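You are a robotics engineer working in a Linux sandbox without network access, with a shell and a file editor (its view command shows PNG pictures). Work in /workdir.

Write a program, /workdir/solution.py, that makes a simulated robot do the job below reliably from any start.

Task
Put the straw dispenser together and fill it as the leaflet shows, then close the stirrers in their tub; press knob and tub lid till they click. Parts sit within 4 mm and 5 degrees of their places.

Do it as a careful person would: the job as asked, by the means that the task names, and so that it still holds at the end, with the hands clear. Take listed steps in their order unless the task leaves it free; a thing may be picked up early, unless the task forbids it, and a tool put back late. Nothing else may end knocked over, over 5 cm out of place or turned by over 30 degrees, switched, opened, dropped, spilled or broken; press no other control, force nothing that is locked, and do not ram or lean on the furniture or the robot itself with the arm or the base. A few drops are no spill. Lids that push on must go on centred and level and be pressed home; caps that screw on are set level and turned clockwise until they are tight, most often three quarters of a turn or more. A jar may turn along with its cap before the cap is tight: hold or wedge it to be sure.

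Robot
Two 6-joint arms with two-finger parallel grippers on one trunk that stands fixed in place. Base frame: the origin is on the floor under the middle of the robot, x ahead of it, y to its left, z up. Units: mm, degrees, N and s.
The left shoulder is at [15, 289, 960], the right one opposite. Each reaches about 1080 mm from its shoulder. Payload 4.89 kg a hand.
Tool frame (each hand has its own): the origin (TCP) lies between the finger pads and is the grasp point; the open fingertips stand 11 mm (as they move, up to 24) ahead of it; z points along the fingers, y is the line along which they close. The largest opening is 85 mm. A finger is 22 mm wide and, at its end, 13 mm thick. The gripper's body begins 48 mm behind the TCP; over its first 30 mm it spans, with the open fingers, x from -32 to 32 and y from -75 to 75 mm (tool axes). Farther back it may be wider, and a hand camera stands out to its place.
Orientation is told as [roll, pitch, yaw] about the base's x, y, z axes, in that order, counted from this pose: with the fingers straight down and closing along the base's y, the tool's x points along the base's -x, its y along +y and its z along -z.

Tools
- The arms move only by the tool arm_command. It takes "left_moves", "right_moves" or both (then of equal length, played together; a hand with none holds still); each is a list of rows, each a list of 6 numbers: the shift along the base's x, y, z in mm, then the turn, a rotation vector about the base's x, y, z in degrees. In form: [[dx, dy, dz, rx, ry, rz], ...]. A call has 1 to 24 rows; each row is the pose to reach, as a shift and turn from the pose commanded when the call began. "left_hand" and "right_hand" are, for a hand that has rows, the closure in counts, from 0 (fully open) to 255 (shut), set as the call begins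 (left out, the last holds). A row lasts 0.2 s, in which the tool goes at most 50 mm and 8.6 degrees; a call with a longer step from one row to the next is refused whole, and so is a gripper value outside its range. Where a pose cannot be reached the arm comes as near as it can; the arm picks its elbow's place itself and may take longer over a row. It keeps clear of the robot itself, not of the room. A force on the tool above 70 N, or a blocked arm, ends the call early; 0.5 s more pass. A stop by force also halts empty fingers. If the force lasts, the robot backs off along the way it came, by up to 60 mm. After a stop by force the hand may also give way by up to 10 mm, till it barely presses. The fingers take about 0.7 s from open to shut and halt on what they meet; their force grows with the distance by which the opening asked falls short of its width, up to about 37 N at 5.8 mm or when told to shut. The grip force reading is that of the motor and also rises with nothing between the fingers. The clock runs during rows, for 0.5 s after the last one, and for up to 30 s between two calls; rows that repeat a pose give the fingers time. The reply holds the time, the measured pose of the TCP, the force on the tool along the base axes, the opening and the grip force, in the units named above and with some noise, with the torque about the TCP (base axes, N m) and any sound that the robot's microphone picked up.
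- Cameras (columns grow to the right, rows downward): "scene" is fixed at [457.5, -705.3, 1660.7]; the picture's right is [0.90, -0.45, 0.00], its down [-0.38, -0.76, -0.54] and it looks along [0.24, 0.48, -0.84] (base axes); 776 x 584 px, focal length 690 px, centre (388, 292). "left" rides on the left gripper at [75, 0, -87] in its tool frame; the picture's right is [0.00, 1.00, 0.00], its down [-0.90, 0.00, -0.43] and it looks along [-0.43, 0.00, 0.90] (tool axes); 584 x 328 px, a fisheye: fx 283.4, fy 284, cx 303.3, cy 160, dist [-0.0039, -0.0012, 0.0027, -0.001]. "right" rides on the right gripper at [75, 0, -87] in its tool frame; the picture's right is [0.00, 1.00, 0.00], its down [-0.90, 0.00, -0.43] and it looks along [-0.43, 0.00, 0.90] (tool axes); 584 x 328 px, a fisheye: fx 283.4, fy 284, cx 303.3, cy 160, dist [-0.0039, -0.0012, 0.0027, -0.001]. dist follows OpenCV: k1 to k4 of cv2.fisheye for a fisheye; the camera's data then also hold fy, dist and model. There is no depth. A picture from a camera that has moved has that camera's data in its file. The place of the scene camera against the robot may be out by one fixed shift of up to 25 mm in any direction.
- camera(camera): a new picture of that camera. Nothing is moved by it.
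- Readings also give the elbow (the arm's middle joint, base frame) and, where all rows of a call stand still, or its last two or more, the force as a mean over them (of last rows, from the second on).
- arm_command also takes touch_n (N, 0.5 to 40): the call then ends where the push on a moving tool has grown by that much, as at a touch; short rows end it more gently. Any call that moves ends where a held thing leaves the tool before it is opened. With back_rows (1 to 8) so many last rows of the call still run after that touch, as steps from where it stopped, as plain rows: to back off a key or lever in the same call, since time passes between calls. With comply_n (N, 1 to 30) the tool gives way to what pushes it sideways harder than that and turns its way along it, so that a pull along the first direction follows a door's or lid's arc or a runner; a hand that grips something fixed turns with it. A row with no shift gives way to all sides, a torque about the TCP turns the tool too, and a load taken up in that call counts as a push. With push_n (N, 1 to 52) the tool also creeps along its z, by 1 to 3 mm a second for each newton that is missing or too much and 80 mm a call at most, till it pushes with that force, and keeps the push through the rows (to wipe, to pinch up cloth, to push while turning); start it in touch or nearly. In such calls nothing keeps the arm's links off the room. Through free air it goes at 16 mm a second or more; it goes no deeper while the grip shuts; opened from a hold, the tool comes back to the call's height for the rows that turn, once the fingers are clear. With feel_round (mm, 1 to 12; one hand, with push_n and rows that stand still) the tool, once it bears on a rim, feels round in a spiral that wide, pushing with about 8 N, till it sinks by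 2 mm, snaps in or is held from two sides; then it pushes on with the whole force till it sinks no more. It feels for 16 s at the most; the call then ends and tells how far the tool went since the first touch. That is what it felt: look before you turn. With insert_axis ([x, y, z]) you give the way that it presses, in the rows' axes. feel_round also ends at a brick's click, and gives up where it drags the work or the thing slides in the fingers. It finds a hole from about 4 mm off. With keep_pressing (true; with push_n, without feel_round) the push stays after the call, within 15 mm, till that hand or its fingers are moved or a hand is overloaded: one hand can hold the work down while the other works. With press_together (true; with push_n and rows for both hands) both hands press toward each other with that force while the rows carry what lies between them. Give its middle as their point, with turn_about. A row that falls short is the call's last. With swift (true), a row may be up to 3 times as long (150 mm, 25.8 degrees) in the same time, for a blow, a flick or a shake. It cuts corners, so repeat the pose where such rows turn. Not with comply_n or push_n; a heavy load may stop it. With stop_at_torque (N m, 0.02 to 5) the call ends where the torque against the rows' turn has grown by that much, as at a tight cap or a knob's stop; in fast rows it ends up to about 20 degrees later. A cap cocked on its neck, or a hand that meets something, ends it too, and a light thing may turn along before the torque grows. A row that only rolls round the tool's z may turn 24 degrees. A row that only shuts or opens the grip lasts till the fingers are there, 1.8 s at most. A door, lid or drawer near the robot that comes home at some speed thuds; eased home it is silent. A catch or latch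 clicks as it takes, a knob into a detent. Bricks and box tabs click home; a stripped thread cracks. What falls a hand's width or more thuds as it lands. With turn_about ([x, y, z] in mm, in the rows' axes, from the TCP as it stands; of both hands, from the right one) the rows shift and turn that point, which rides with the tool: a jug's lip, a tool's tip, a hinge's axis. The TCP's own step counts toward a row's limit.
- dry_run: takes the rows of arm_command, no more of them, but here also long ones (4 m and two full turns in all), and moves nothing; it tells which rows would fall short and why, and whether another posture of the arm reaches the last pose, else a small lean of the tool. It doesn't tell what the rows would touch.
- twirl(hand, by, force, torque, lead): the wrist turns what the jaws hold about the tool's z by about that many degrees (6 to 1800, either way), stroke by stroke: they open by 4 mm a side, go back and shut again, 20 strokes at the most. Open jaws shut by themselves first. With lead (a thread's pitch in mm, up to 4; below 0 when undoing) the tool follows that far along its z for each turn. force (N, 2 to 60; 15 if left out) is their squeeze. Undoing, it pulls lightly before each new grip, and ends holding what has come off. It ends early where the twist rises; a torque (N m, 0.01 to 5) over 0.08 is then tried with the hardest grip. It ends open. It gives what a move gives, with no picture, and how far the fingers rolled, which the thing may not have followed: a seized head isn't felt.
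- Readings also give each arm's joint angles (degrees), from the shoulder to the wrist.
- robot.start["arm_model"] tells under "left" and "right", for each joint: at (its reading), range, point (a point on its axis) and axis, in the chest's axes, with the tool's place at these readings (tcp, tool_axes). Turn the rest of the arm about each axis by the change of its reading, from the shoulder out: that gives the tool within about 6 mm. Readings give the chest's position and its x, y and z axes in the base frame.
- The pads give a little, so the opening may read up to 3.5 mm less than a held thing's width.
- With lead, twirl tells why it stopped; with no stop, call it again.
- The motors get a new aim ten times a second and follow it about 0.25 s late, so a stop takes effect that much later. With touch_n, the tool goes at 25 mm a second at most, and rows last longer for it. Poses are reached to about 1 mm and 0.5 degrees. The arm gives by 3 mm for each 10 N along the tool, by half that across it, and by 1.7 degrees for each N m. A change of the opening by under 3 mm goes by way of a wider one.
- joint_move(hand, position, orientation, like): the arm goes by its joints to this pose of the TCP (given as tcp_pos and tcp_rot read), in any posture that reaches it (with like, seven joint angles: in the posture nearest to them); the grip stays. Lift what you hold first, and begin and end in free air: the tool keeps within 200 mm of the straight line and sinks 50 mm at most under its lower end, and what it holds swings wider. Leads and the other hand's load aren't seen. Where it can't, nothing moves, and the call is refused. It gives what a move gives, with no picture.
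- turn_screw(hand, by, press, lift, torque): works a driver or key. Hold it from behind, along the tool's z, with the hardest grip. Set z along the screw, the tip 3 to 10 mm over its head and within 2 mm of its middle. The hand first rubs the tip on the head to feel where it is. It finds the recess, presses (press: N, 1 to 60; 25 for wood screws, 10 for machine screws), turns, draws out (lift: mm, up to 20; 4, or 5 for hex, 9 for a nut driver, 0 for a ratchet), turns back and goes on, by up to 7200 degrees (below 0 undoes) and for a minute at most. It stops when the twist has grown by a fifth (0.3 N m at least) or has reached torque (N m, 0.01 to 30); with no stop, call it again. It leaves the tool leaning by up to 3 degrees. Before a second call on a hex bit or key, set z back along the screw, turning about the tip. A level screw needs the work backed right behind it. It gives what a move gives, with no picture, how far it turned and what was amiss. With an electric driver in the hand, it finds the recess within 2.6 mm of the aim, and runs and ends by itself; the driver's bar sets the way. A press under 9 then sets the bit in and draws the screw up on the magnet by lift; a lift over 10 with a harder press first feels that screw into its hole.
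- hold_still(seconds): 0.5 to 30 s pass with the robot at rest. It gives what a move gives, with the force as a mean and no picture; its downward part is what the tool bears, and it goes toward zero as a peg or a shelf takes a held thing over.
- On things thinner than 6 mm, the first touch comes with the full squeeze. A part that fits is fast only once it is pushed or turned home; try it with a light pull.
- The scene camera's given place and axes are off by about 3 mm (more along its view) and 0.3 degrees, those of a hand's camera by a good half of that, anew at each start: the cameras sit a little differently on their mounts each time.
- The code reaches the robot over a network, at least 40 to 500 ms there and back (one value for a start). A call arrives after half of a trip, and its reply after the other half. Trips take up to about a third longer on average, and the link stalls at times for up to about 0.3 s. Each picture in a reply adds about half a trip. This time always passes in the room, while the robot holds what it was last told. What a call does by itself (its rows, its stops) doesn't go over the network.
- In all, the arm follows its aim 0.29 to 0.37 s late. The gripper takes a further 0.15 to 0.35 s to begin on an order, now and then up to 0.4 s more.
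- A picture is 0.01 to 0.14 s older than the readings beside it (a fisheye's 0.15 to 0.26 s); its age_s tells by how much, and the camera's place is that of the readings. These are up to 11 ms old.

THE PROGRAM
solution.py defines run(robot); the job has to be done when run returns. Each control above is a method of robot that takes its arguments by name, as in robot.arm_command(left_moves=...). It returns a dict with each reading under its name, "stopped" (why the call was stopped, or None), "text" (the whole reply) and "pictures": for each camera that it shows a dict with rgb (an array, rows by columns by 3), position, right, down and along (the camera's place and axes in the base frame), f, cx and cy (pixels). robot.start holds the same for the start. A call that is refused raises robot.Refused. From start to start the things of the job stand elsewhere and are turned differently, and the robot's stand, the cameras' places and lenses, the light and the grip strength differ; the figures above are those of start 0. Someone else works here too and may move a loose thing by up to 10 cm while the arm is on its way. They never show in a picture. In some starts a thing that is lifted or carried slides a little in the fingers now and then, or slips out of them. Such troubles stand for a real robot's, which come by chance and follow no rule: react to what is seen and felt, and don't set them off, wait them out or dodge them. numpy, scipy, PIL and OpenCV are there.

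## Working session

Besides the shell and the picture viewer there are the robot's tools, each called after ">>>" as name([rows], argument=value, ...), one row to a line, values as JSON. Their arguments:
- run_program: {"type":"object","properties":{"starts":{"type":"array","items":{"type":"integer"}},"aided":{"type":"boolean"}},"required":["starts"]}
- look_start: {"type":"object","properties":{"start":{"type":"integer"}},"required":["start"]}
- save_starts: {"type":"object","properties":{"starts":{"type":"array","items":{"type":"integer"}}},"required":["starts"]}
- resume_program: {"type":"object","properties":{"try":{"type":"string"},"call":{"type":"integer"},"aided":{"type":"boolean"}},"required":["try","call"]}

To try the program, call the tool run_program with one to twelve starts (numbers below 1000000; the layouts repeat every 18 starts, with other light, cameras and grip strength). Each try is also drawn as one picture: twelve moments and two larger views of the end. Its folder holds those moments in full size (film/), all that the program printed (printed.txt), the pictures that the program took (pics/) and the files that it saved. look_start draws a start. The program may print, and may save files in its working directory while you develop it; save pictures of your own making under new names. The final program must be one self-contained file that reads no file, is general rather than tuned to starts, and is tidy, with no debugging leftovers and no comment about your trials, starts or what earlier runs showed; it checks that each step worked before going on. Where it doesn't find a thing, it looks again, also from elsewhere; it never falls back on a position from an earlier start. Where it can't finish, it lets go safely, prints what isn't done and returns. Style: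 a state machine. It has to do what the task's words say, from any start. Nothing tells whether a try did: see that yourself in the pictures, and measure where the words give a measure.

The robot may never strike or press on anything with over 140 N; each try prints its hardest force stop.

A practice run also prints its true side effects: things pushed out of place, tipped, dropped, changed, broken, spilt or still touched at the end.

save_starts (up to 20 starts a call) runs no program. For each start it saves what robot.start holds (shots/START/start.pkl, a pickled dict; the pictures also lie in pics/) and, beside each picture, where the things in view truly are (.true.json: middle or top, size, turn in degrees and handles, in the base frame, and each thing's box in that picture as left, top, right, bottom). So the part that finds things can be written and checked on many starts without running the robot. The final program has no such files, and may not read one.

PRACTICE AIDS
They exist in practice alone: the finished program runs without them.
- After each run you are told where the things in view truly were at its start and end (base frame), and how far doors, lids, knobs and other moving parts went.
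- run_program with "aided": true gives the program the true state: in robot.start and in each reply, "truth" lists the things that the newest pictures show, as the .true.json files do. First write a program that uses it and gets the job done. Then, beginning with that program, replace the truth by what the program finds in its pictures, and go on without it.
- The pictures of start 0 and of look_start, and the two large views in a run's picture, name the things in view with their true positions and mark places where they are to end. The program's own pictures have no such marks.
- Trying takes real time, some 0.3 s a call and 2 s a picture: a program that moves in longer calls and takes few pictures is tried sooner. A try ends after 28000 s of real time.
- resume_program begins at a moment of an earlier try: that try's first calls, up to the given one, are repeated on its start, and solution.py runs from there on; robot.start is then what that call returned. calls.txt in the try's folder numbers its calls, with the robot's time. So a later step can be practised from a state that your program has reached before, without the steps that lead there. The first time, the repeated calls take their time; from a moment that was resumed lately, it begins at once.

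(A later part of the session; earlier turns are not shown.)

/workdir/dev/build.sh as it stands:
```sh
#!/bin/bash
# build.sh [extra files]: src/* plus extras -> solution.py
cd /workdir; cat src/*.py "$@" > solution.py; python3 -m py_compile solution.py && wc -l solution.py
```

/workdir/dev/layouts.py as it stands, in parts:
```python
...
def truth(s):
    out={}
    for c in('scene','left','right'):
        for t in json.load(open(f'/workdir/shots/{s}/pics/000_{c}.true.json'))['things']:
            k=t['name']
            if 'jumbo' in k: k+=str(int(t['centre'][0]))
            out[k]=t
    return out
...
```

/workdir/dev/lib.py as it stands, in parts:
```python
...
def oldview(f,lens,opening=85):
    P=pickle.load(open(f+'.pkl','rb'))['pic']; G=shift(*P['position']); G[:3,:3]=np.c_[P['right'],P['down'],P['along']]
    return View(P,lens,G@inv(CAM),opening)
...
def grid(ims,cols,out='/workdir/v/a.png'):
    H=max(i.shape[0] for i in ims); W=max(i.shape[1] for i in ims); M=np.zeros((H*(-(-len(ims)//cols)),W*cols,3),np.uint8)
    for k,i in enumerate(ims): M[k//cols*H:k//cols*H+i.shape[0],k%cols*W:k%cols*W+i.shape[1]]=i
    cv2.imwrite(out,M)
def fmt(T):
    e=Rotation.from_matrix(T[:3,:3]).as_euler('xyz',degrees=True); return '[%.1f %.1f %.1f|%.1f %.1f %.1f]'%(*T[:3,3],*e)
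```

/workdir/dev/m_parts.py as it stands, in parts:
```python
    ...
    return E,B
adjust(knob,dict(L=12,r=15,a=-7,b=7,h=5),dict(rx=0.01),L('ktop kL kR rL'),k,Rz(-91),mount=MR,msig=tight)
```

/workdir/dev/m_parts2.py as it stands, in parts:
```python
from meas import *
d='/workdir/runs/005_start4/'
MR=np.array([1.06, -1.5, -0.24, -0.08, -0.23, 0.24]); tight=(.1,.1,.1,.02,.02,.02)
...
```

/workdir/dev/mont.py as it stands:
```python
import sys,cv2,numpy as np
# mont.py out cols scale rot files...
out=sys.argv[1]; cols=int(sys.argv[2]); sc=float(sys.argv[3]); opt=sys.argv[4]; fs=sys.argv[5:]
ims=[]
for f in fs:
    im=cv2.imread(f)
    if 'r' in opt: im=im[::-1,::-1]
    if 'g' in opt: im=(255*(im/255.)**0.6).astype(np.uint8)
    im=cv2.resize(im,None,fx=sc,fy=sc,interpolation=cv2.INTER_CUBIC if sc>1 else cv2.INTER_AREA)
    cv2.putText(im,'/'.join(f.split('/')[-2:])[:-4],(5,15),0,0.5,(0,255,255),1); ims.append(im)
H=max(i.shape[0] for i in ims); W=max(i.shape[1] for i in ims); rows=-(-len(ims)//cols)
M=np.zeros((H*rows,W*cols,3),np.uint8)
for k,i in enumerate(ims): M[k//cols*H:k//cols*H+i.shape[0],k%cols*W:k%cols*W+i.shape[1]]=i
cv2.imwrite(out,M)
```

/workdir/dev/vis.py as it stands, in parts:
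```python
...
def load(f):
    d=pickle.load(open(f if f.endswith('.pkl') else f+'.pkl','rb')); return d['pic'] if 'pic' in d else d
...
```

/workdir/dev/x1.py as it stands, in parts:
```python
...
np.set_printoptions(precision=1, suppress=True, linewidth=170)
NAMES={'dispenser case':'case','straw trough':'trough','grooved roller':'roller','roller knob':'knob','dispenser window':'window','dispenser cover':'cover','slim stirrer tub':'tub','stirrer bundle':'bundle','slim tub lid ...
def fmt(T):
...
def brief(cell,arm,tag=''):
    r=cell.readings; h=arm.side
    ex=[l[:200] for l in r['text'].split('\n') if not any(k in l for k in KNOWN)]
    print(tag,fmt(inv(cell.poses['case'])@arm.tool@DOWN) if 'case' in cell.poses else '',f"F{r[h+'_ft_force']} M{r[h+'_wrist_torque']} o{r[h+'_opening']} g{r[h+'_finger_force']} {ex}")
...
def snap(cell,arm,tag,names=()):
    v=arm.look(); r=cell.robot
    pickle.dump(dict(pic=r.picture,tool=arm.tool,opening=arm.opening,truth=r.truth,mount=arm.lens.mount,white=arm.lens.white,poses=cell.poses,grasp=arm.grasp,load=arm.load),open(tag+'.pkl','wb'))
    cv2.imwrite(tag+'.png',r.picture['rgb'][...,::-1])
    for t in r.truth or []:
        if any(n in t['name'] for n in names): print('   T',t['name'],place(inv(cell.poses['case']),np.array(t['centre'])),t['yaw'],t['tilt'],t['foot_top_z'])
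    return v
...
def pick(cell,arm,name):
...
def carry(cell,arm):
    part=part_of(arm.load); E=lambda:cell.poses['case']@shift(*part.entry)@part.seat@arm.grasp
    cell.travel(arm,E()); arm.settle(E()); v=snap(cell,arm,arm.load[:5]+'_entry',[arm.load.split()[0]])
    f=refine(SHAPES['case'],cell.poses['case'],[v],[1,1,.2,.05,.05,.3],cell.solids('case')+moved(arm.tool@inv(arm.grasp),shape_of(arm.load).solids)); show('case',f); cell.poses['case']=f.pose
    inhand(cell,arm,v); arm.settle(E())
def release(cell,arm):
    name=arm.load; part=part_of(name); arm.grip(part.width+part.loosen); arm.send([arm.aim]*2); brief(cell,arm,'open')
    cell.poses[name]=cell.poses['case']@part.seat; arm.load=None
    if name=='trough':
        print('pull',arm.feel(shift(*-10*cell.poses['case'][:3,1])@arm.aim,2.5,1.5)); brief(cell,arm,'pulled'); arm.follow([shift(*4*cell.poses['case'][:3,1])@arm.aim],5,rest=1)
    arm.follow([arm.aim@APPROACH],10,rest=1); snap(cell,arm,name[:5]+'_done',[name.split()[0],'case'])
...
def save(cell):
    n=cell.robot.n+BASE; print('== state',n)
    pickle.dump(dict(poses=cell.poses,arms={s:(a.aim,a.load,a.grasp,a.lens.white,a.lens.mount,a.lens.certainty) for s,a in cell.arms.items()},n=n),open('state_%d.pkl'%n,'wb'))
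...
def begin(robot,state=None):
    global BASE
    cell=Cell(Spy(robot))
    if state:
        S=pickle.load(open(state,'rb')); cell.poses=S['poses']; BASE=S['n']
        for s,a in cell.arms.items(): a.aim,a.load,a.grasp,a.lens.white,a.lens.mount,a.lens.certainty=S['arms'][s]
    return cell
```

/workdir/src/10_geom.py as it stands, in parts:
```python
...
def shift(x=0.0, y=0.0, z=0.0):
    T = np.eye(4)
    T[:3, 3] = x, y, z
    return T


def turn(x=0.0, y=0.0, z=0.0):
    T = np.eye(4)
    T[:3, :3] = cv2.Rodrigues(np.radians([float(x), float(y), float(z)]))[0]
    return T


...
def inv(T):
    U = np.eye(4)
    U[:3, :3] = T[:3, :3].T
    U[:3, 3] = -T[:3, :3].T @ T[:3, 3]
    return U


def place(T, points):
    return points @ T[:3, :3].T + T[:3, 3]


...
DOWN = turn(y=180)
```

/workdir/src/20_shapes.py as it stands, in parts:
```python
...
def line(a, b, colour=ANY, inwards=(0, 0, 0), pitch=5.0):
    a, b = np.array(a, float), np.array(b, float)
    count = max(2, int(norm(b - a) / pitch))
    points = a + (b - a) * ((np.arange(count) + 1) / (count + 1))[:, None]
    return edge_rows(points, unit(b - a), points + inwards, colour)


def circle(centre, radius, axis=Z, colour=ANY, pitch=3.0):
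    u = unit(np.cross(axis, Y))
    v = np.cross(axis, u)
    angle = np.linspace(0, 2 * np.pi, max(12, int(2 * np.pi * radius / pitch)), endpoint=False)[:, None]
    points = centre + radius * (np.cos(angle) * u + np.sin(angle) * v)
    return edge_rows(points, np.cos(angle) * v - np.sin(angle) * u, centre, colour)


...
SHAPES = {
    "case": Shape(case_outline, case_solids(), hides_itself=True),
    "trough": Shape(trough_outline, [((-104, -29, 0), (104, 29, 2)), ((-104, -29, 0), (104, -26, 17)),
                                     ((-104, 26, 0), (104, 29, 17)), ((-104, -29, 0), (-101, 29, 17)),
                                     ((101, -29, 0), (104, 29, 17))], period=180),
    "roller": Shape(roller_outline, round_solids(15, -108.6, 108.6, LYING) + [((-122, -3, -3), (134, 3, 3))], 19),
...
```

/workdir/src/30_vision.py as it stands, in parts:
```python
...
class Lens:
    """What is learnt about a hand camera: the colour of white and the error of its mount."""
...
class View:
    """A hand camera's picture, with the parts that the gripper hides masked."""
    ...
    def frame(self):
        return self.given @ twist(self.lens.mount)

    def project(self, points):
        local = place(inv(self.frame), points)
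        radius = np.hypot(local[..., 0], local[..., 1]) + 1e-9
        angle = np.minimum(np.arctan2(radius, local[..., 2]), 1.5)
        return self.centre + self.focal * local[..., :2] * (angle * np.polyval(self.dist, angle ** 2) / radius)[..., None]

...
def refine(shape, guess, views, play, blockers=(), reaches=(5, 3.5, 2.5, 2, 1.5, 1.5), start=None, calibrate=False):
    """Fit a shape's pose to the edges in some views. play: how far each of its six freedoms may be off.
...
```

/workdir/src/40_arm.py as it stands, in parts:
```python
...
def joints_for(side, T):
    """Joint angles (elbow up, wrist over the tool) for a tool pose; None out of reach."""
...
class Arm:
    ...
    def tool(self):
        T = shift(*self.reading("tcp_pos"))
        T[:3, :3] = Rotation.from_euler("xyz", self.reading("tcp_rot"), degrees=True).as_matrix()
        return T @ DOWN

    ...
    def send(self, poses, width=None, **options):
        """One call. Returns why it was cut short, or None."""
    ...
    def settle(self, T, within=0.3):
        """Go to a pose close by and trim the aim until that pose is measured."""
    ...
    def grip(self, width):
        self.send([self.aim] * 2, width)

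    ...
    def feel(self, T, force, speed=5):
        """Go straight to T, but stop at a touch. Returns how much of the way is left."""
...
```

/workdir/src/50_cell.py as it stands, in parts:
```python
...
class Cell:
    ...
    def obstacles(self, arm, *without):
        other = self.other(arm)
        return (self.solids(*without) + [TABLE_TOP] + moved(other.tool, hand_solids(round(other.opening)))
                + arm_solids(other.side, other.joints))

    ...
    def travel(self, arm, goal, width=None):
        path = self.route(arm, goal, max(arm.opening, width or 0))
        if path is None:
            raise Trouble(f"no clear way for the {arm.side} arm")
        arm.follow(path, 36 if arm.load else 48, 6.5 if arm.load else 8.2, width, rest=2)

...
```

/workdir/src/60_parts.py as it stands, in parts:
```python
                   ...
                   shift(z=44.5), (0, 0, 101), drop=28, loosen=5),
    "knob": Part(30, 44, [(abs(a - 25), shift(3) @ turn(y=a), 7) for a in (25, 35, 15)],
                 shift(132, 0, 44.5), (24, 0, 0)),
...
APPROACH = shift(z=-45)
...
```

```bash
cd /workdir; cut -c1-220 runs/010_start15/printed.txt | head -30
```

```text
case [696.1 -111.4 740.0|-0.0 -0.0 -83.7] share 0.70 n 1298 [0.1 0.2 0.2 0.1 0.1 0.1]
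[-0.6  0.2 -0.9  0.1  0.   0.1]
case [696.4 -111.6 739.9|0.0 0.0 -83.6] share 0.70 n 1301 [0.2 0.2 0.2 0.1 0.1 0.1]
[ 0.8  1.4 -4.7  0.1  0.1 -0.1]
== state 14
trough [843.9 -394.3 742.5|-0.4 2.3 18.4] share 0.76 n 187 [0.4 0.1 0.3 1.  0.5 0.1]
plan 11.0 [0.0 -27.5 30.4|0.0 -0.0 180.0] 0
trough [844.0 -394.6 742.5|-0.7 -2.3 -161.5] share 0.77 n 260 [0.2 0.1 0.2 1.  0.3 0.1]
left 0.04568130837138153
at [270.9 110.9 33.5|0.7 2.4 102.1] F[-0.1, 0.1, 0.5] M[-0.06, 0.01, -0.03] o23.7 g0.1 ['t: 52.0']
gripped [270.9 110.9 33.8|0.7 2.4 102.1] F[0.6, 0.1, 0.3] M[0.0, 0.02, 0.04] o3.1 g15.9 ['t: 54.9']
lifted [270.9 110.8 67.9|0.8 2.4 102.1] F[0.2, 0.1, -0.8] M[0.01, 0.0, 0.0] o2.8 g15.2 ['t: 56.8']
   T straw trough [298.  115.2  48.3] 18.0 3 [774.0, 801.0]
inhand [-0.0 -0.1 2.1|0.6 1.2 -0.5] share 0.72 n 36 [2.  0.4 0.9 1.4 0.7 0.3]
   T straw trough [  1.1 -28.7 147.1] 97.0 5 [874.0, 901.0]
case [697.0 -112.0 739.8|0.0 0.0 -83.8] share 0.90 n 138 [0.5 0.2 0.2 0.1 0.1 0.1]
inhand [-0.0 -0.6 -2.2|-0.2 -1.3 0.5] share 1.00 n 37 [2.  0.4 0.8 1.3 0.6 0.3]
left 0.2701633884354952
seat [0.2 -58.1 36.4|-5.0 -0.2 -179.7] F[-0.3, 0.2, -0.1] M[0.1, 0.02, 0.01] o2.8 g15.4 ['t: 83.2']
part at [-0.1 -28.8 8.0|5.4 0.1 0.2]
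open [0.2 -58.2 36.7|-4.7 -0.1 -179.7] F[0.2, -0.8, 0.2] M[0.0, 0.01, 0.03] o14.6 g0.1 ['t: 86.0']
pull 0.5402276545863169
pulled [-0.1 -66.7 35.9|-4.7 -0.1 -179.7] F[1.0, 0.2, 0.0] M[-0.02, -0.01, 0.01] o15.2 g0.8 ['t: 88.5']
   T dispenser case [-43.5  -1.3  62.1] -84.0 0 [740.0, 865.0]
   T straw trough [  0.6 -31.2  16.2] 96.0 0 [748.0, 765.0]
== state 55
roller [675.9 -388.7 766.0|-0.0 0.2 -89.9] share 0.79 n 310 [0.4 0.1 0.3 0.5 0.3 0.1]
plan 56.7 [28.0 -4.6 17.1|-15.0 0.0 180.0] 20
roller [675.9 -388.0 766.1|-0.0 0.2 -89.9] share 0.75 n 428 [0.2 0.1 0.3 0.5 0.2 0.1]
left 0.5867672365282565
```

```bash
cd /workdir && python3 dev/mont.py v/a.png 3 1.1 rg runs/010_start15/{rolle_{pre,held,entry,seat,done},knob_{pre,held},troug_done}.png
```

```text
(no output)
```

View /workdir/v/a.png

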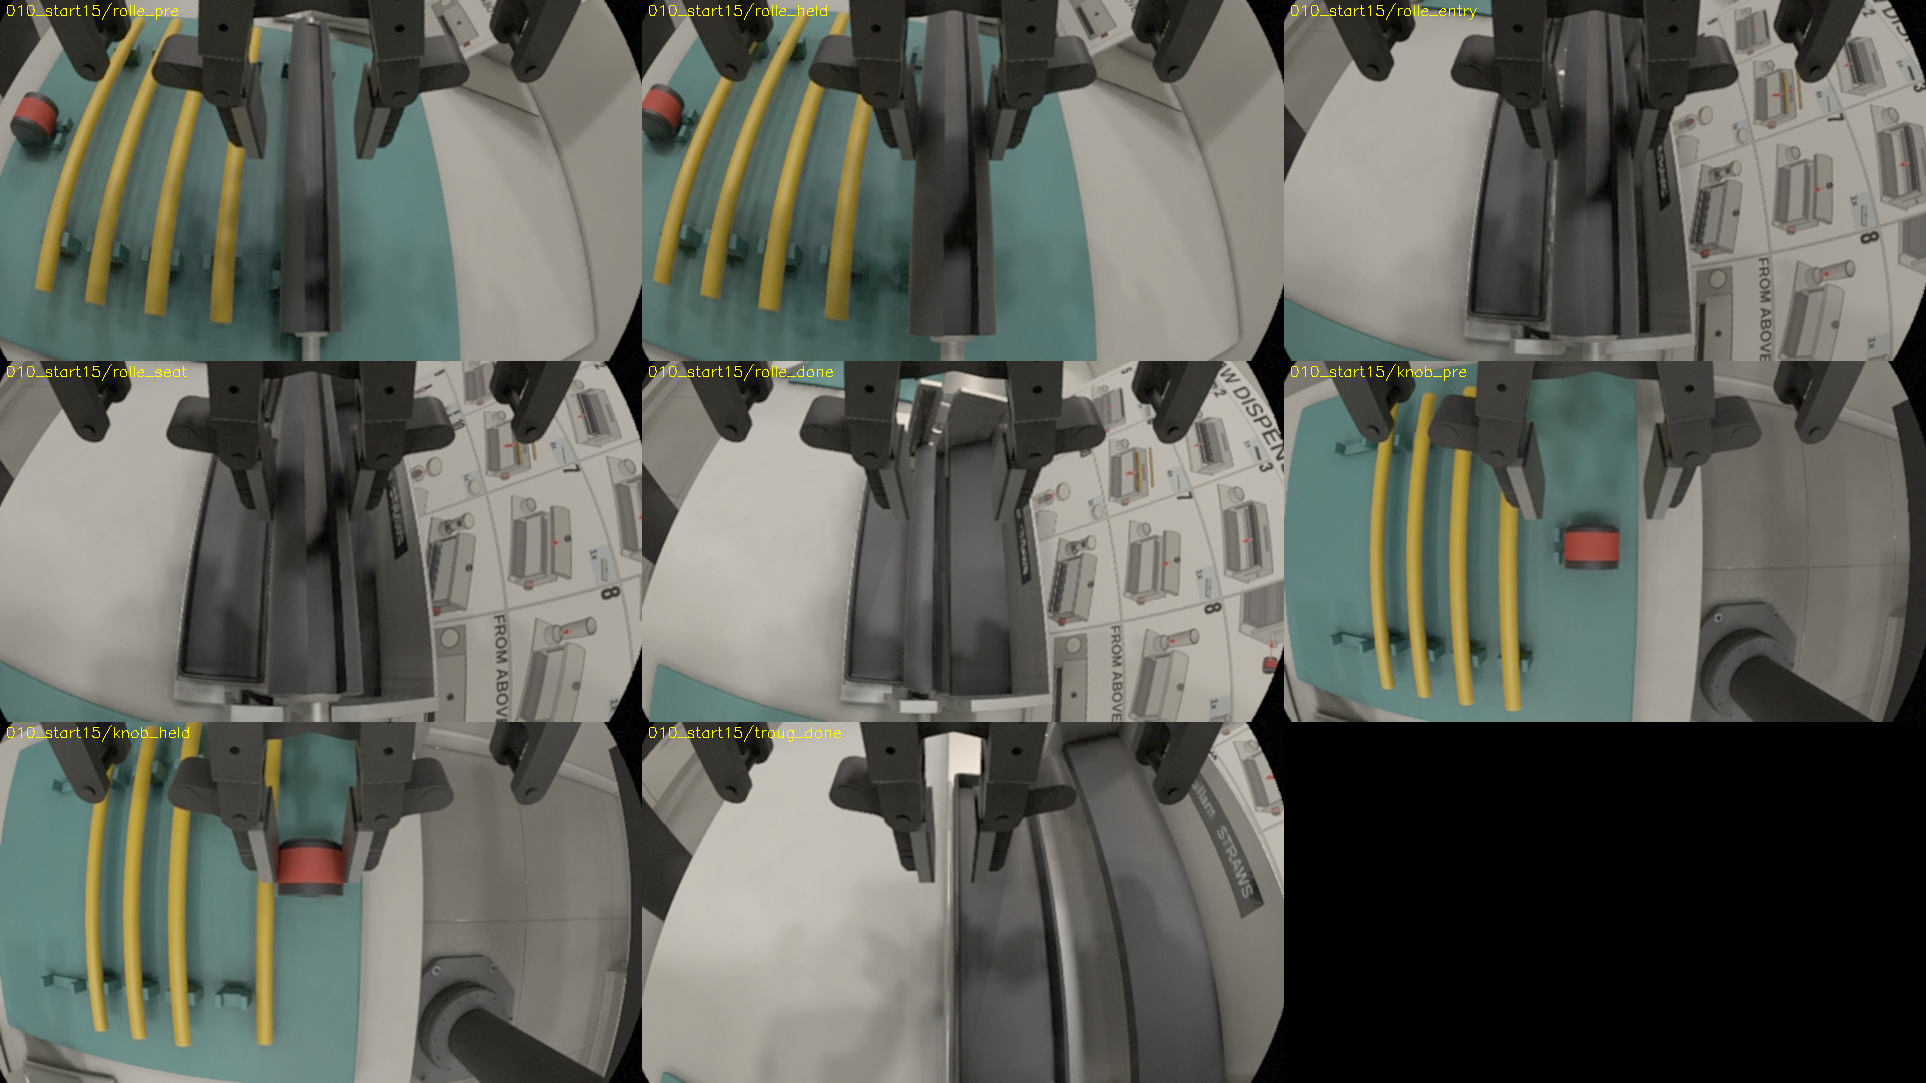

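```bash
cd /workdir && cat > /tmp/t.py <<'E'
exec(open('/workdir/dev/lib.py').read())
lens=Lens(); lens.mount=np.array([ 1.11,-1.5,-0.42,-0.08,-0.24,0.22]); names='ktop kL kR'.split()
V={n:oldview('runs/005_start4/'+n,lens) for n in names}
import sys; sys.path.insert(0,'dev'); from layouts import truth
t=truth(4)['roller knob']; K=shift(*t['centre'])@turn(z=t['yaw']-90)
f=refine(SHAPES['knob'],K,list(V.values()),[2,2,2,.1,1,2]); C=f.pose; print(fmt(C),f.share)
def ortho(v,o,u,w,ur,vr,s=9):
    U,W=np.meshgrid(np.arange(ur[0],ur[1],1/s),np.arange(vr[1],vr[0],-1/s))
    P=place(C,np.array(o,float)+U[...,None]*u+W[...,None]*w)
    im=cv2.remap(v.image,(v.project(P)-.5).astype(np.float32),None,cv2.INTER_CUBIC)[...,::-1]
    im=np.ascontiguousarray((np.clip(im*1.3,0,1)**.6*255).astype(np.uint8))
    for b in range(vr[0],vr[1],5):
        y=int((vr[1]-b)*s); cv2.line(im,(0,y),(8,y),(0,0,255)); cv2.putText(im,str(b),(10,y+4),0,.4,(0,0,255))
    for b in range(ur[0],ur[1],5):
        y=int((b-ur[0])*s); cv2.line(im,(y,0),(y,8),(0,0,255)); cv2.putText(im,str(b),(y-8,20),0,.4,(0,0,255))
    cv2.putText(im,str(place(inv(C),v.frame[:3,3]).round()),(60,50),0,.5,(255,0,0))
    return im
grid([ortho(V['ktop'],(0,0,-8),X,Y,(-30,30),(-30,30)),ortho(V['kL'],(-8,0,0),Y,Z,(-30,30),(-30,30)),ortho(V['kR'],(8,0,0),Y,Z,(-30,30),(-30,30))],3)
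E
python3 /tmp/t.py
```

```text
[498.3 -453.0 764.4|0.0 -0.1 -91.1] 0.8088754336567041
```

View /workdir/v/a.png

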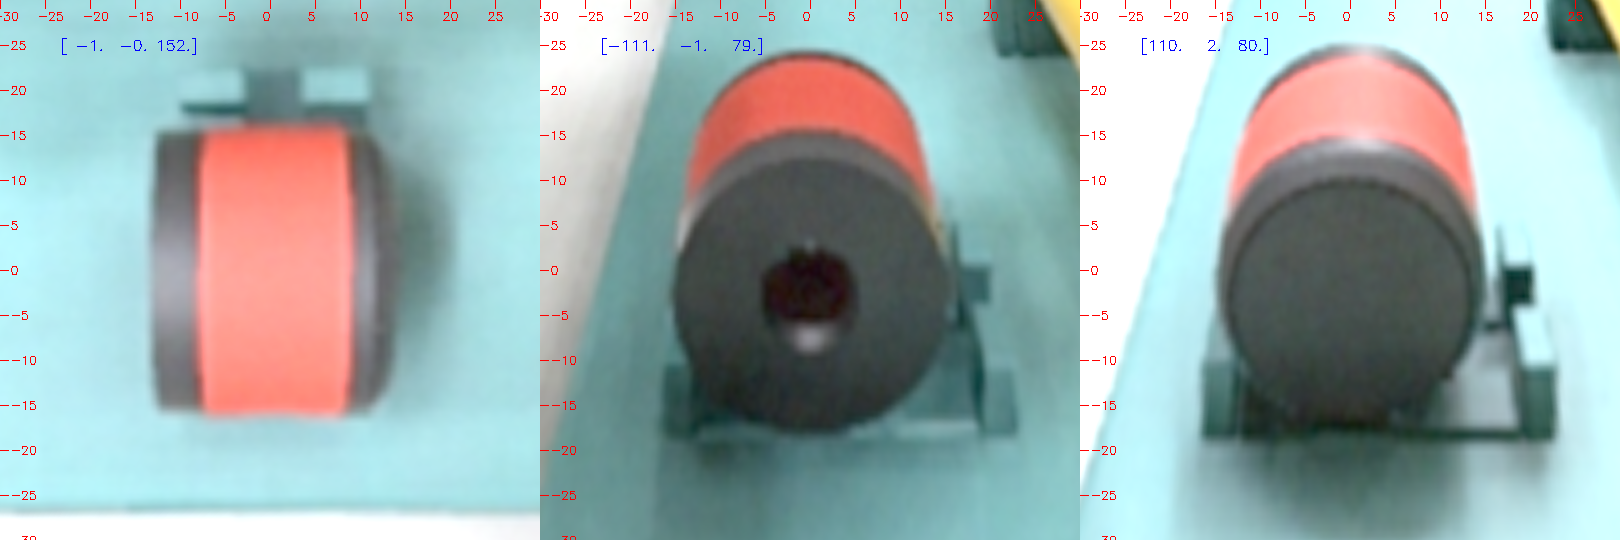

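```bash
cd /workdir && python3 - <<'E'
p='src/60_parts.py'; s=open(p).read()
s=s.replace('''[(abs(a - 25), shift(3) @ turn(y=a), 7) for a in (25, 35, 15)]''','''[(a + yaw / 20, shift(3) @ turn(y=a) @ turn(z=yaw), 6.2 - 0.19 * a)
                          for a in (12, 20) for yaw in (0, 180)]''')
open(p,'w').write(s)
E
cat >> dev/x1.py <<'E'
def hold_case(cell,arm,x=-70):
    O=cell.obstacles(arm,'case'); C=cell.poses['case']
    opts=[C@shift(x,53.8,124.5)@turn(z=y)@DOWN@shift(z=22-24) for y in(0,180)]
    T=min(opts,key=lambda T:abs(joints_for(arm.side,T)[5]))
    cell.travel(arm,T@APPROACH,24); arm.settle(T@APPROACH); arm.feel(T,6); arm.settle(T); arm.grip(0); arm.send([arm.aim]*2); brief(cell,arm,'holding')
E
cat > dev/r1.py <<'E'
def run(robot):
    cell=begin(robot,'/workdir/runs/010_start15/state_94.pkl')
    R,L=cell.arms['right'],cell.arms['left']
    pick(cell,R,'knob'); hold_case(cell,L); carry(cell,R); save(cell)
    C=cell.poses['case']; K=lambda x:C@shift(x,0,44.5)@R.grasp
    def b(tag): brief(cell,R,tag+' knob '+fmt(inv(C)@R.tool@inv(R.grasp))+' L'+str(L.force))
    R.feel(K(128),3,2); b('touch'); snap(cell,R,'knob_touch',['knob','roller'])
    for f in(6,10,15,20,30):
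        R.feel(K(124),f,1); b('push%d'%f)
        if cell.clicks: break
    snap(cell,R,'knob_pushed',['knob','roller','case'])
E
dev/build.sh dev/x1.py dev/r1.py; sed -n 92,95p runs/010_start15/calls.txt
```

```text
1024 solution.py
92 147.0 s arm_command
93 148.9 s arm_command
94 149.0 s camera
95 153.1 s arm_command
```

>>> resume_program(try="runs/010_start15", call=94, aided=true)

```text
start 15: the program ran to its end; ended at 225 s after 48 calls; force stops 0; side effects: station case is still touched; station knob is still touched; picture: runs/011_start15/film.png
truly, at the start (base frame, mm): dispenser case middle [691.0, -69.0, 802.0], turned -84.0 degrees; jumbo straw middle [634.0, -395.0, 767.0], turned -180.0 degrees; jumbo straw middle [603.0, -395.0, 767.0], turned -180.0 degrees; jumbo straw middle [572.0, -395.0, 767.0], turned -180.0 degrees; jumbo straw middle [541.0, -395.0, 767.0], turned -180.0 degrees; straw trough middle [845.0, -395.0, 754.0], turned 18.0 degrees; grooved roller middle [676.0, -395.0, 766.0], turned 0.0 degrees; dispenser window middle [640.0, 255.0, 790.0], turned -90.0 degrees; dispenser cover middle [730.0, 255.0, 771.0], turned -90.0 degrees; slim stirrer tub middle [508.0, 357.0, 807.0], turned -32.0 degrees; stirrer bundle middle [530.0, 255.0, 805.0], turned -90.0 degrees; roller knob middle [494.0, -395.0, 765.0], turned 0.0 degrees; slim tub lid middle [450.0, 163.0, 751.0], turned -89.0 degrees; straw parts board middle [625.0, -395.0, 753.0], turned -90.0 degrees; tub parts board middle [625.0, 255.0, 755.0], turned -90.0 degrees
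truly, at the end (base frame, mm): dispenser case middle [691.0, -67.0, 802.0], turned -84.0 degrees; jumbo straw middle [633.0, -395.0, 767.0], turned -180.0 degrees; jumbo straw middle [602.0, -395.0, 767.0], turned -180.0 degrees; jumbo straw middle [571.0, -395.0, 767.0], turned -180.0 degrees; jumbo straw middle [540.0, -395.0, 767.0], turned -180.0 degrees; straw trough middle [666.0, -114.0, 756.0], turned 96.0 degrees; grooved roller middle [698.0, -120.0, 816.0], turned -130.0 degrees; dispenser window middle [640.0, 255.0, 790.0], turned -90.0 degrees; dispenser cover middle [730.0, 255.0, 771.0], turned -90.0 degrees; slim stirrer tub middle [508.0, 357.0, 807.0], turned -32.0 degrees; stirrer bundle middle [530.0, 255.0, 805.0], turned -90.0 degrees; roller knob middle [710.0, -239.0, 786.0], turned 7.0 degrees; slim tub lid middle [450.0, 163.0, 751.0], turned -89.0 degrees; dispenser leaflet middle [905.0, -57.0, 873.0], turned -89.0 degrees; straw parts board middle [625.0, -395.0, 753.0], turned -90.0 degrees; tub parts board middle [625.0, 255.0, 755.0], turned -90.0 degrees
.1 11.9 -6.0] F[0.1, -0.5, 0.3] M[0.01, 0.02, -0.01] o44.4 g0.1 ['t: 164.4']
gripped [265.1 -233.2 44.0|0.2 11.9 -6.0] F[2.0, -0.3, 0.3] M[-0.02, -0.02, -0.02] o29.0 g19.4 ['t: 167.3']
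lifted [265.8 -234.1 78.8|-0.2 12.1 -6.1] F[0.4, 0.4, 0.1] M[0.0, -0.02, -0.01] o29.0 g19.7 ['t: 169.2']
   T roller knob [ 260.7 -233.2   59.8] 1.0 90 [781.0, 817.0]
inhand [0.4 0.4 -0.1|-0.0 -0.1 0.0] share 0.88 n 43 [0.4 0.5 1.  1.5 0.6 0.7]
holding [-69.4 54.2 126.8|0.1 0.5 0.4] F[2.6, 1.3, 0.1] M[-0.04, -0.03, -0.01] o4.0 g17.1 ['t: 195.3']
   T roller knob [156.   -0.7  45.5] 6.0 90 [767.0, 804.0]
case [696.5 -111.8 739.6|0.0 0.1 -83.7] share 0.57 n 62 [0.1 0.3 0.2 0.1 0.1 0.1]
inhand [-0.2 -0.0 0.2|-0.0 0.4 -0.2] share 0.58 n 45 [0.5 0.5 1.2 1.5 1.  0.9]
== state 134
touch knob [129.9 0.5 44.7|0.4 0.0 -0.2] L[2.3 1.2 0.4] [135.5 -0.1 63.9|0.7 11.7 0.2] F[0.0, 0.1, -1.0] M[-0.01, 0.02, 0.02] o29.0 g19.9 ['t: 216.2', "stopped in row 17 (right hand): the force on the tool changed by as much as was asked; the commanded pose now lies on the row's line, as far along as the tool got"]
   T grooved roller [ 9.4  1.5 76.4] -130.0 71 [756.0, 876.0]
   T roller knob [130.    0.2  45.5] 6.0 90 [767.0, 803.0]
push6 knob [129.9 0.2 44.7|0.4 0.0 -0.2] L[ 0.6 -0.6  0.4] [135.4 -0.4 63.9|0.7 11.7 0.2] F[0.3, -0.7, -1.1] M[-0.02, 0.0, -0.02] o29.0 g19.3 ['t: 217.8', "stopped in row 4 (right hand): the force on the tool changed by as much as was asked; the commanded pose now lies on the row's line, as far along as the tool got"]
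push10 knob [129.5 0.0 44.6|-0.0 -0.1 -0.2] L[0.  1.1 1.7] [135.0 -0.4 63.8|0.2 11.6 0.1] F[0.2, 0.0, -0.2] M[0.01, 0.0, 0.01] o29.0 g20.2 ['t: 219.6', "stopped in row 6 (right hand): the force on the tool changed by as much as was asked; the commanded pose now lies on the row's line, as far along as the tool got"]
push15 knob [128.0 0.0 45.4|-0.1 -0.3 -0.1] L[-0.5  3.1  0.4] [133.5 -0.3 64.7|0.1 11.4 0.2] F[1.2, -11.1, 0.5] M[-0.22, 0.0, -0.08] o29.0 g20.0 ['t: 221.9']
push20 knob [128.0 0.0 45.4|-0.1 -0.3 -0.1] L[-0.3  3.3  0.3] [133.5 -0.3 64.7|0.1 11.4 0.2] F[0.5, -10.3, 0.4] M[-0.24, -0.04, -0.1] o29.0 g19.7 ['t: 223.2']
push30 knob [128.0 0.0 45.4|-0.1 -0.3 -0.1] L[-0.5  3.1 -0.1] [133.5 -0.3 64.7|0.1 11.4 0.2] F[0.9, -11.1, -0.3] M[-0.22, 0.0, -0.1] o29.0 g19.8 ['t: 224.6']
   T dispenser case [-45.2  -0.5  62.4] -84.0 0 [740.0, 865.0]
   T grooved roller [ 8.3  0.6 76.4] -130.0 71 [756.0, 876.0]
   T roller knob [127.9  -0.5  46.5] 7.0 90 [768.0, 804.0]
```

```bash
cd /workdir && python3 dev/mont.py v/a.png 3 1.1 rg runs/011_start15/knob_{entry,touch,pushed}.png; ls runs/011_start15/film; tail -n +130 runs/011_start15/calls.txt | tr '\n' ';'
```

```text
00_0s.png
01_20s.png
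02_33s.png
03_49s.png
04_67s.png
05_88s.png
06_102s.png
07_123s.png
08_145s.png
09_175s.png
10_199s.png
11_225s.png
130 206.9 s arm_command;131 208.3 s arm_command;132 209.6 s arm_command;133 210.9 s arm_command;134 212.2 s arm_command;135 216.2 s arm_command;136 216.2 s camera;137 217.8 s arm_command;138 219.6 s arm_command;139 221.9 s arm_command;140 223.2 s arm_command;141 224.6 s arm_command;142 224.6 s camera;
```

View /workdir/v/a.png

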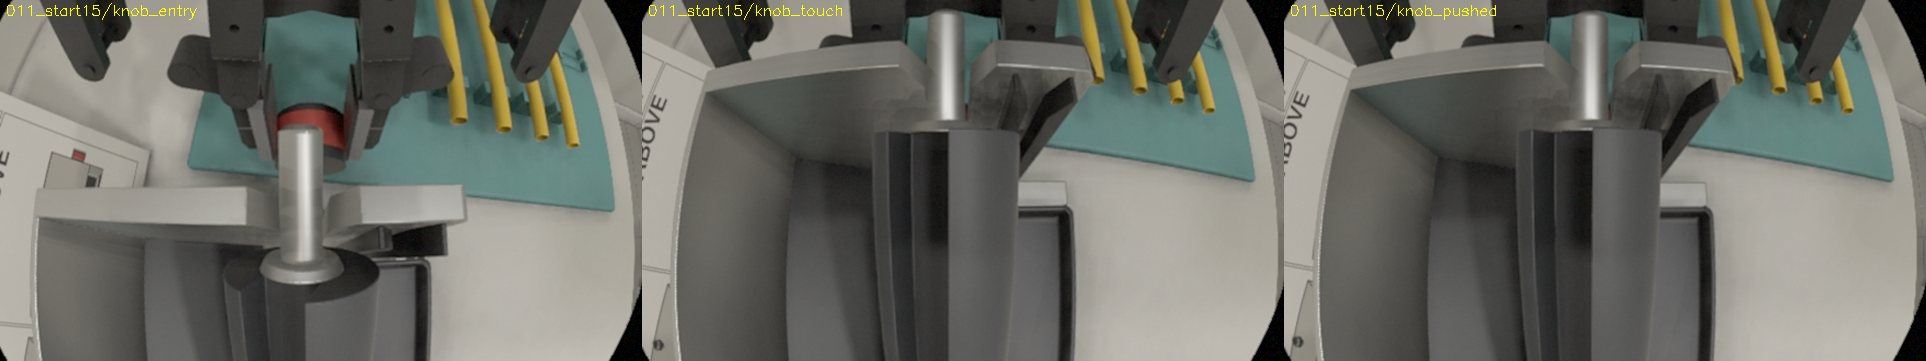

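View /workdir/runs/011_start15/film.png

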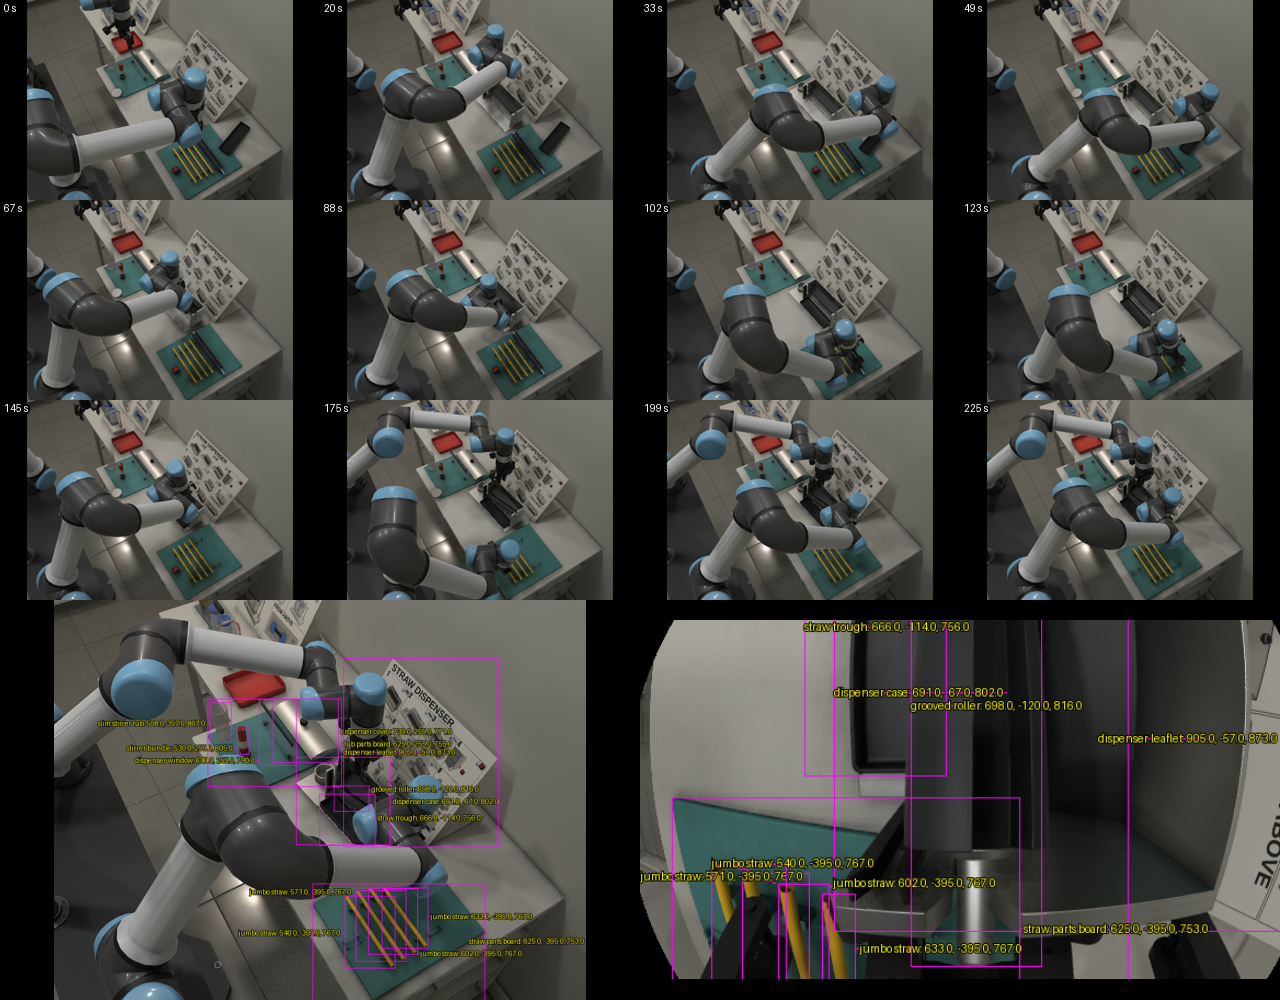

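```bash
cd /workdir && cat >> dev/lib.py <<'E'
def snapview(f,lens=None):
    D=pickle.load(open(f+'.pkl','rb'))
    if lens is None: lens=Lens(); lens.mount=D['mount']; lens.white=D['white']
    return View(D['pic'],lens,D['tool'],round(D['opening'])),D
def ortho(v,C,o,u,w,ur,vr,s=9,gain=1.3,step=5):
    U,W=np.meshgrid(np.arange(ur[0],ur[1],1/s),np.arange(vr[1],vr[0],-1/s))
    P=place(C,np.array(o,float)+U[...,None]*u+W[...,None]*w)
    im=cv2.remap(v.image,(v.project(P)-.5).astype(np.float32),None,cv2.INTER_CUBIC)[...,::-1]
    im=np.ascontiguousarray((np.clip(im*gain,0,1)**.6*255).astype(np.uint8))
    for b in range(vr[0],vr[1],step):
        y=int((vr[1]-b)*s); cv2.line(im,(0,y),(8,y),(0,0,255)); cv2.putText(im,str(b),(10,y+4),0,.4,(0,0,255))
        for a in range(ur[0],ur[1],step): cv2.circle(im,(int((a-ur[0])*s),y),1,(0,0,255),-1)
    for b in range(ur[0],ur[1],step):
        y=int((b-ur[0])*s); cv2.line(im,(y,0),(y,8),(0,0,255)); cv2.putText(im,str(b),(y-8,20),0,.4,(0,0,255))
    cv2.putText(im,str(place(inv(C),v.frame[:3,3]).round())+str(o),(60,50),0,.5,(255,0,0))
    return im
E
cat > /tmp/t.py <<'E'
exec(open('/workdir/dev/lib.py').read())
v,D=snapview('runs/011_start15/knob_entry'); v2,_=snapview('runs/011_start15/knob_touch'); C=D['poses']['case']
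v3,_=snapview('runs/010_start15/rolle_done'); v4,_=snapview('runs/010_start15/rolle_seat')
lens=Lens(); lens.mount=np.array([ 1.11,-1.5,-0.42,-0.08,-0.24,0.22]); C4=shift(577,-74.7,740)@turn(z=-172.9)
V={n:oldview('runs/004_start4/'+n,lens) for n in 'top topk topr ink inr frontk'.split()}
grid([ortho(v,C,(0,0,120),Y,X,(-30,20),(95,125),12),ortho(v2,C,(110,0,0),Y,Z,(-30,20),(95,130),12),ortho(v4,C,(0,0,120),Y,X,(-30,20),(95,125),12),
 ortho(V['topk'],C4,(0,0,120),Y,X,(-30,20),(95,125),12),ortho(V['ink'],C4,(110,0,0),Y,Z,(-30,20),(95,130),12),ortho(V['topr'],C4,(0,0,120),Y,X,(-30,20),(-125,-95),12)],3)
E
python3 /tmp/t.py
```

```text
(no output)
```

View /workdir/v/a.png

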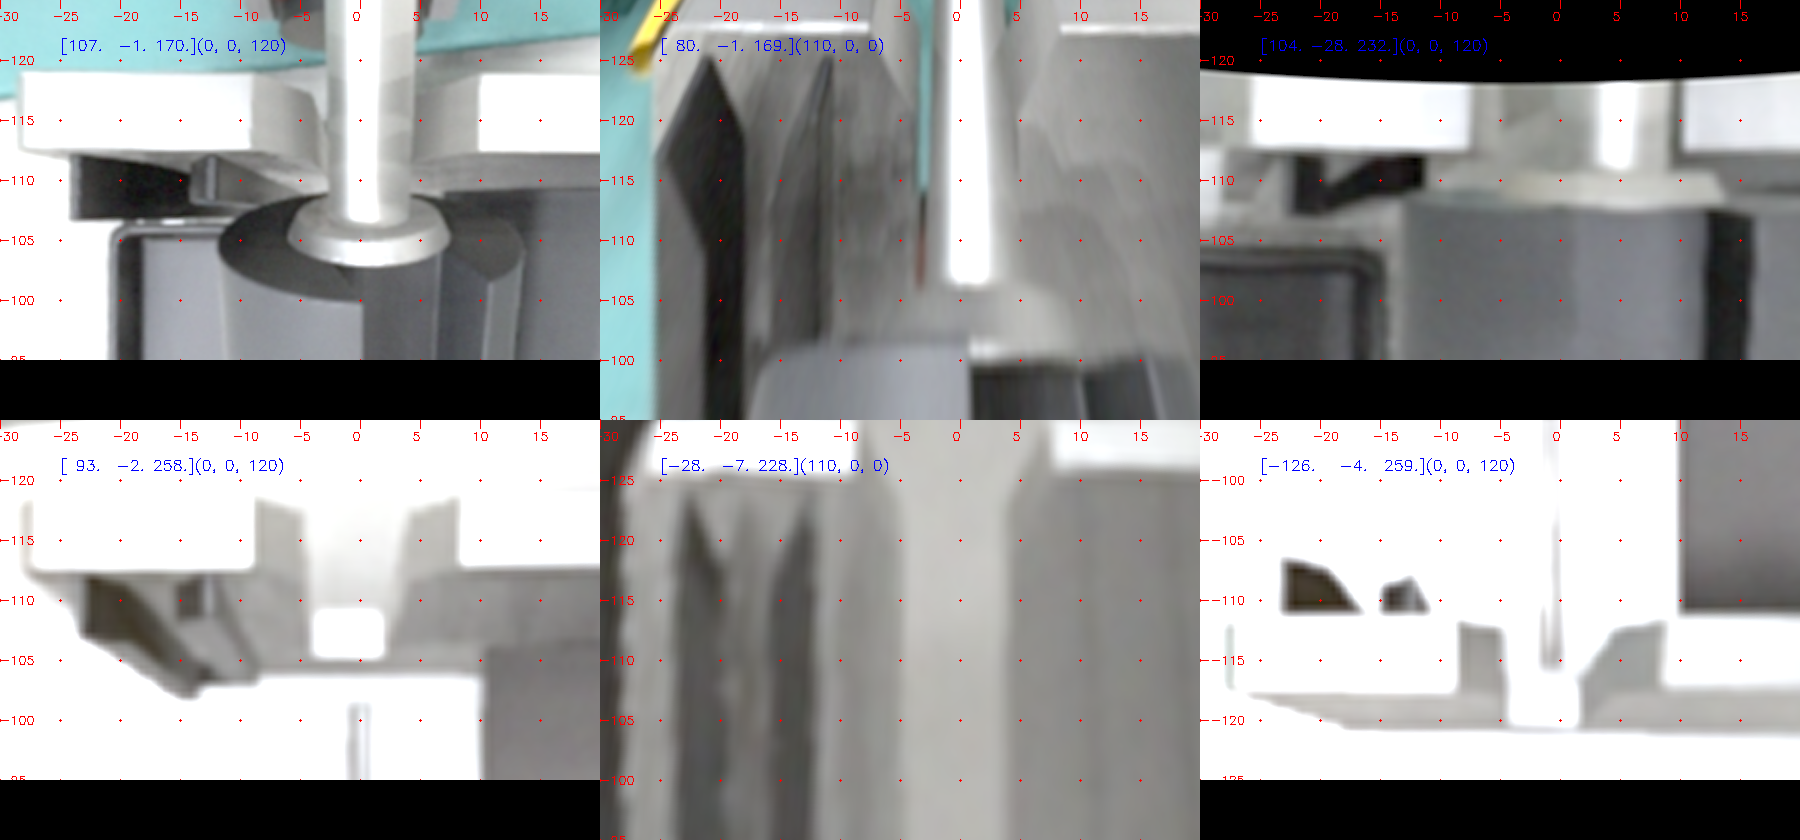

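```bash
cd /workdir && cat > dev/r1.py <<'E'
def run(robot):
    cell=begin(robot,'/workdir/runs/010_start15/state_55.pkl')
    R,L=cell.arms['right'],cell.arms['left']
    drop=pick(cell,R,'roller'); carry(cell,R); C=cell.poses['case']
    for z in(128,120,112,95,44.5+drop):
        R.feel(C@shift(z=z)@R.grasp,12,4); brief(cell,R,'roller '+fmt(inv(C)@R.tool@inv(R.grasp)))
    if (inv(C)@R.tool@inv(R.grasp))[2,3]>80: return
    release(cell,R); save(cell)
    pick(cell,R,'knob'); hold_case(cell,L); carry(cell,R); save(cell)
    C=cell.poses['case']; K=lambda x:C@shift(x,0,44.5)@R.grasp
    def b(tag): brief(cell,R,tag+' knob '+fmt(inv(C)@R.tool@inv(R.grasp))+' L'+str(L.force))
    R.feel(K(128),3,2); b('touch'); snap(cell,R,'knob_touch',['knob','roller'])
    for f in(6,10,15,20,30):
        R.feel(K(120),f,1); b('push%d'%f)
        if cell.clicks: break
    snap(cell,R,'knob_pushed',['knob','roller','case'])
E
dev/build.sh dev/x1.py dev/r1.py
```

```text
1029 solution.py
```

>>> resume_program(try="runs/010_start15", call=55, aided=true)

```text
start 15: the program ran to its end; ended at 244 s after 97 calls; force stops 0; side effects: station case is still touched; station knob is still touched; picture: runs/012_start15/film.png
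truly, at the start (base frame, mm): dispenser case middle [691.0, -69.0, 802.0], turned -84.0 degrees; jumbo straw middle [634.0, -395.0, 767.0], turned -180.0 degrees; jumbo straw middle [603.0, -395.0, 767.0], turned -180.0 degrees; jumbo straw middle [572.0, -395.0, 767.0], turned -180.0 degrees; jumbo straw middle [541.0, -395.0, 767.0], turned -180.0 degrees; straw trough middle [845.0, -395.0, 754.0], turned 18.0 degrees; grooved roller middle [676.0, -395.0, 766.0], turned 0.0 degrees; dispenser window middle [640.0, 255.0, 790.0], turned -90.0 degrees; dispenser cover middle [730.0, 255.0, 771.0], turned -90.0 degrees; slim stirrer tub middle [508.0, 357.0, 807.0], turned -32.0 degrees; stirrer bundle middle [530.0, 255.0, 805.0], turned -90.0 degrees; roller knob middle [494.0, -395.0, 765.0], turned 0.0 degrees; slim tub lid middle [450.0, 163.0, 751.0], turned -89.0 degrees; straw parts board middle [625.0, -395.0, 753.0], turned -90.0 degrees; tub parts board middle [625.0, 255.0, 755.0], turned -90.0 degrees
truly, at the end (base frame, mm): dispenser case middle [691.0, -64.0, 802.0], turned -84.0 degrees; jumbo straw middle [633.0, -395.0, 767.0], turned -180.0 degrees; jumbo straw middle [602.0, -395.0, 767.0], turned -180.0 degrees; jumbo straw middle [571.0, -395.0, 767.0], turned -180.0 degrees; jumbo straw middle [540.0, -395.0, 767.0], turned -180.0 degrees; straw trough middle [666.0, -111.0, 756.0], turned 96.0 degrees; grooved roller middle [697.0, -112.0, 785.0], turned -172.0 degrees; dispenser window middle [640.0, 255.0, 790.0], turned -90.0 degrees; dispenser cover middle [730.0, 255.0, 771.0], turned -90.0 degrees; slim stirrer tub middle [508.0, 357.0, 807.0], turned -32.0 degrees; stirrer bundle middle [530.0, 255.0, 805.0], turned -90.0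 degrees; roller knob middle [711.0, -237.0, 786.0], turned 5.0 degrees; slim tub lid middle [450.0, 163.0, 751.0], turned -89.0 degrees; dispenser leaflet middle [905.0, -57.0, 873.0], turned -89.0 degrees; straw parts board middle [625.0, -395.0, 753.0], turned -90.0 degrees; tub parts board middle [625.0, 255.0, 755.0], turned -90.0 degrees
66.4 -233.3 79.8|-0.3 11.7 -6.1] F[0.4, 0.4, -0.8] M[-0.01, 0.0, 0.01] o29.5 g20.3 ['t: 187.0']
   T roller knob [ 258.4 -232.2   60.7] 0.0 90 [781.0, 819.0]
inhand [0.2 0.6 -0.4|-0.0 0.2 -0.1] share 0.83 n 53 [0.3 0.2 0.8 1.5 0.5 0.6]
holding [-69.5 54.3 126.7|-0.1 -0.1 0.2] F[2.9, 0.9, -0.1] M[0.01, -0.08, -0.05] o4.0 g17.0 ['t: 213.2']
   T roller knob [155.8   0.2  46.5] 6.0 90 [767.0, 805.0]
case [696.7 -111.7 739.6|0.0 0.1 -83.7] share 0.62 n 62 [0.1 0.2 0.2 0.1 0.1 0.1]
inhand [0.1 -0.2 -0.1|0.0 -0.3 -0.1] share 0.88 n 53 [0.3 0.2 0.8 1.5 0.6 0.6]
== state 144
touch knob [131.8 0.5 44.0|-0.1 -0.2 0.0] L[ 1.1  0.2 -0.3] [139.0 0.5 65.0|-0.4 11.6 0.3] F[0.2, -0.5, -0.3] M[-0.09, 0.0, 0.02] o29.5 g19.3 ['t: 233.7', 'heard: snap', "stopped in row 15 (right hand): the force on the tool changed by as much as was asked; the commanded pose now lies on the row's line, as far along as the tool got"]
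   T grooved roller [ 5.3 -0.3 45.4] -173.0 90 [767.0, 802.0]
   T roller knob [131.1  -0.   46.6] 6.0 90 [767.0, 804.0]
push6 knob [132.1 0.3 44.7|-0.1 -0.3 0.0] L[-0.4  0.4  0.5] [139.3 0.4 65.7|-0.4 11.5 0.3] F[0.4, -0.7, -0.9] M[-0.15, -0.03, -0.04] o29.5 g20.1 ['t: 235.4', "stopped in row 5 (right hand): the force on the tool changed by as much as was asked; the commanded pose now lies on the row's line, as far along as the tool got"]
push10 knob [131.6 0.7 44.2|-0.1 -0.2 0.0] L[-0.3  2.5  0.2] [138.8 0.7 65.2|-0.4 11.6 0.3] F[0.4, 0.5, -0.3] M[-0.08, -0.01, -0.01] o29.5 g19.9 ['t: 237.3', "stopped in row 6 (right hand): the force on the tool changed by as much as was asked; the commanded pose now lies on the row's line, as far along as the tool got"]
push15 knob [129.6 0.2 44.7|-0.1 -0.3 -0.1] L[-0.9  2.7  0.7] [136.7 0.2 65.7|-0.4 11.5 0.2] F[0.3, -0.4, -1.1] M[-0.18, -0.04, 0.01] o29.5 g19.5 ['t: 239.8', "stopped in row 10 (right hand): the force on the tool changed by as much as was asked; the commanded pose now lies on the row's line, as far along as the tool got"]
push20 knob [126.8 0.5 45.1|0.2 -0.4 -0.2] L[-0.3  8.7  0.5] [133.9 0.4 66.1|-0.1 11.4 0.1] F[2.0, -16.9, -0.6] M[-0.32, 0.0, 0.05] o29.5 g19.8 ['t: 242.9']
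push30 knob [126.8 0.5 45.1|0.2 -0.4 -0.2] L[-0.6  8.8  0.9] [133.9 0.4 66.1|-0.1 11.4 0.1] F[1.8, -17.4, 0.4] M[-0.33, 0.01, 0.05] o29.5 g19.3 ['t: 244.2']
   T dispenser case [-48.1  -0.4  62.4] -84.0 0 [740.0, 865.0]
   T grooved roller [ 0.3  0.3 45.4] -172.0 90 [768.0, 803.0]
   T roller knob [126.1   0.5  46.6] 5.0 90 [768.0, 805.0]
```

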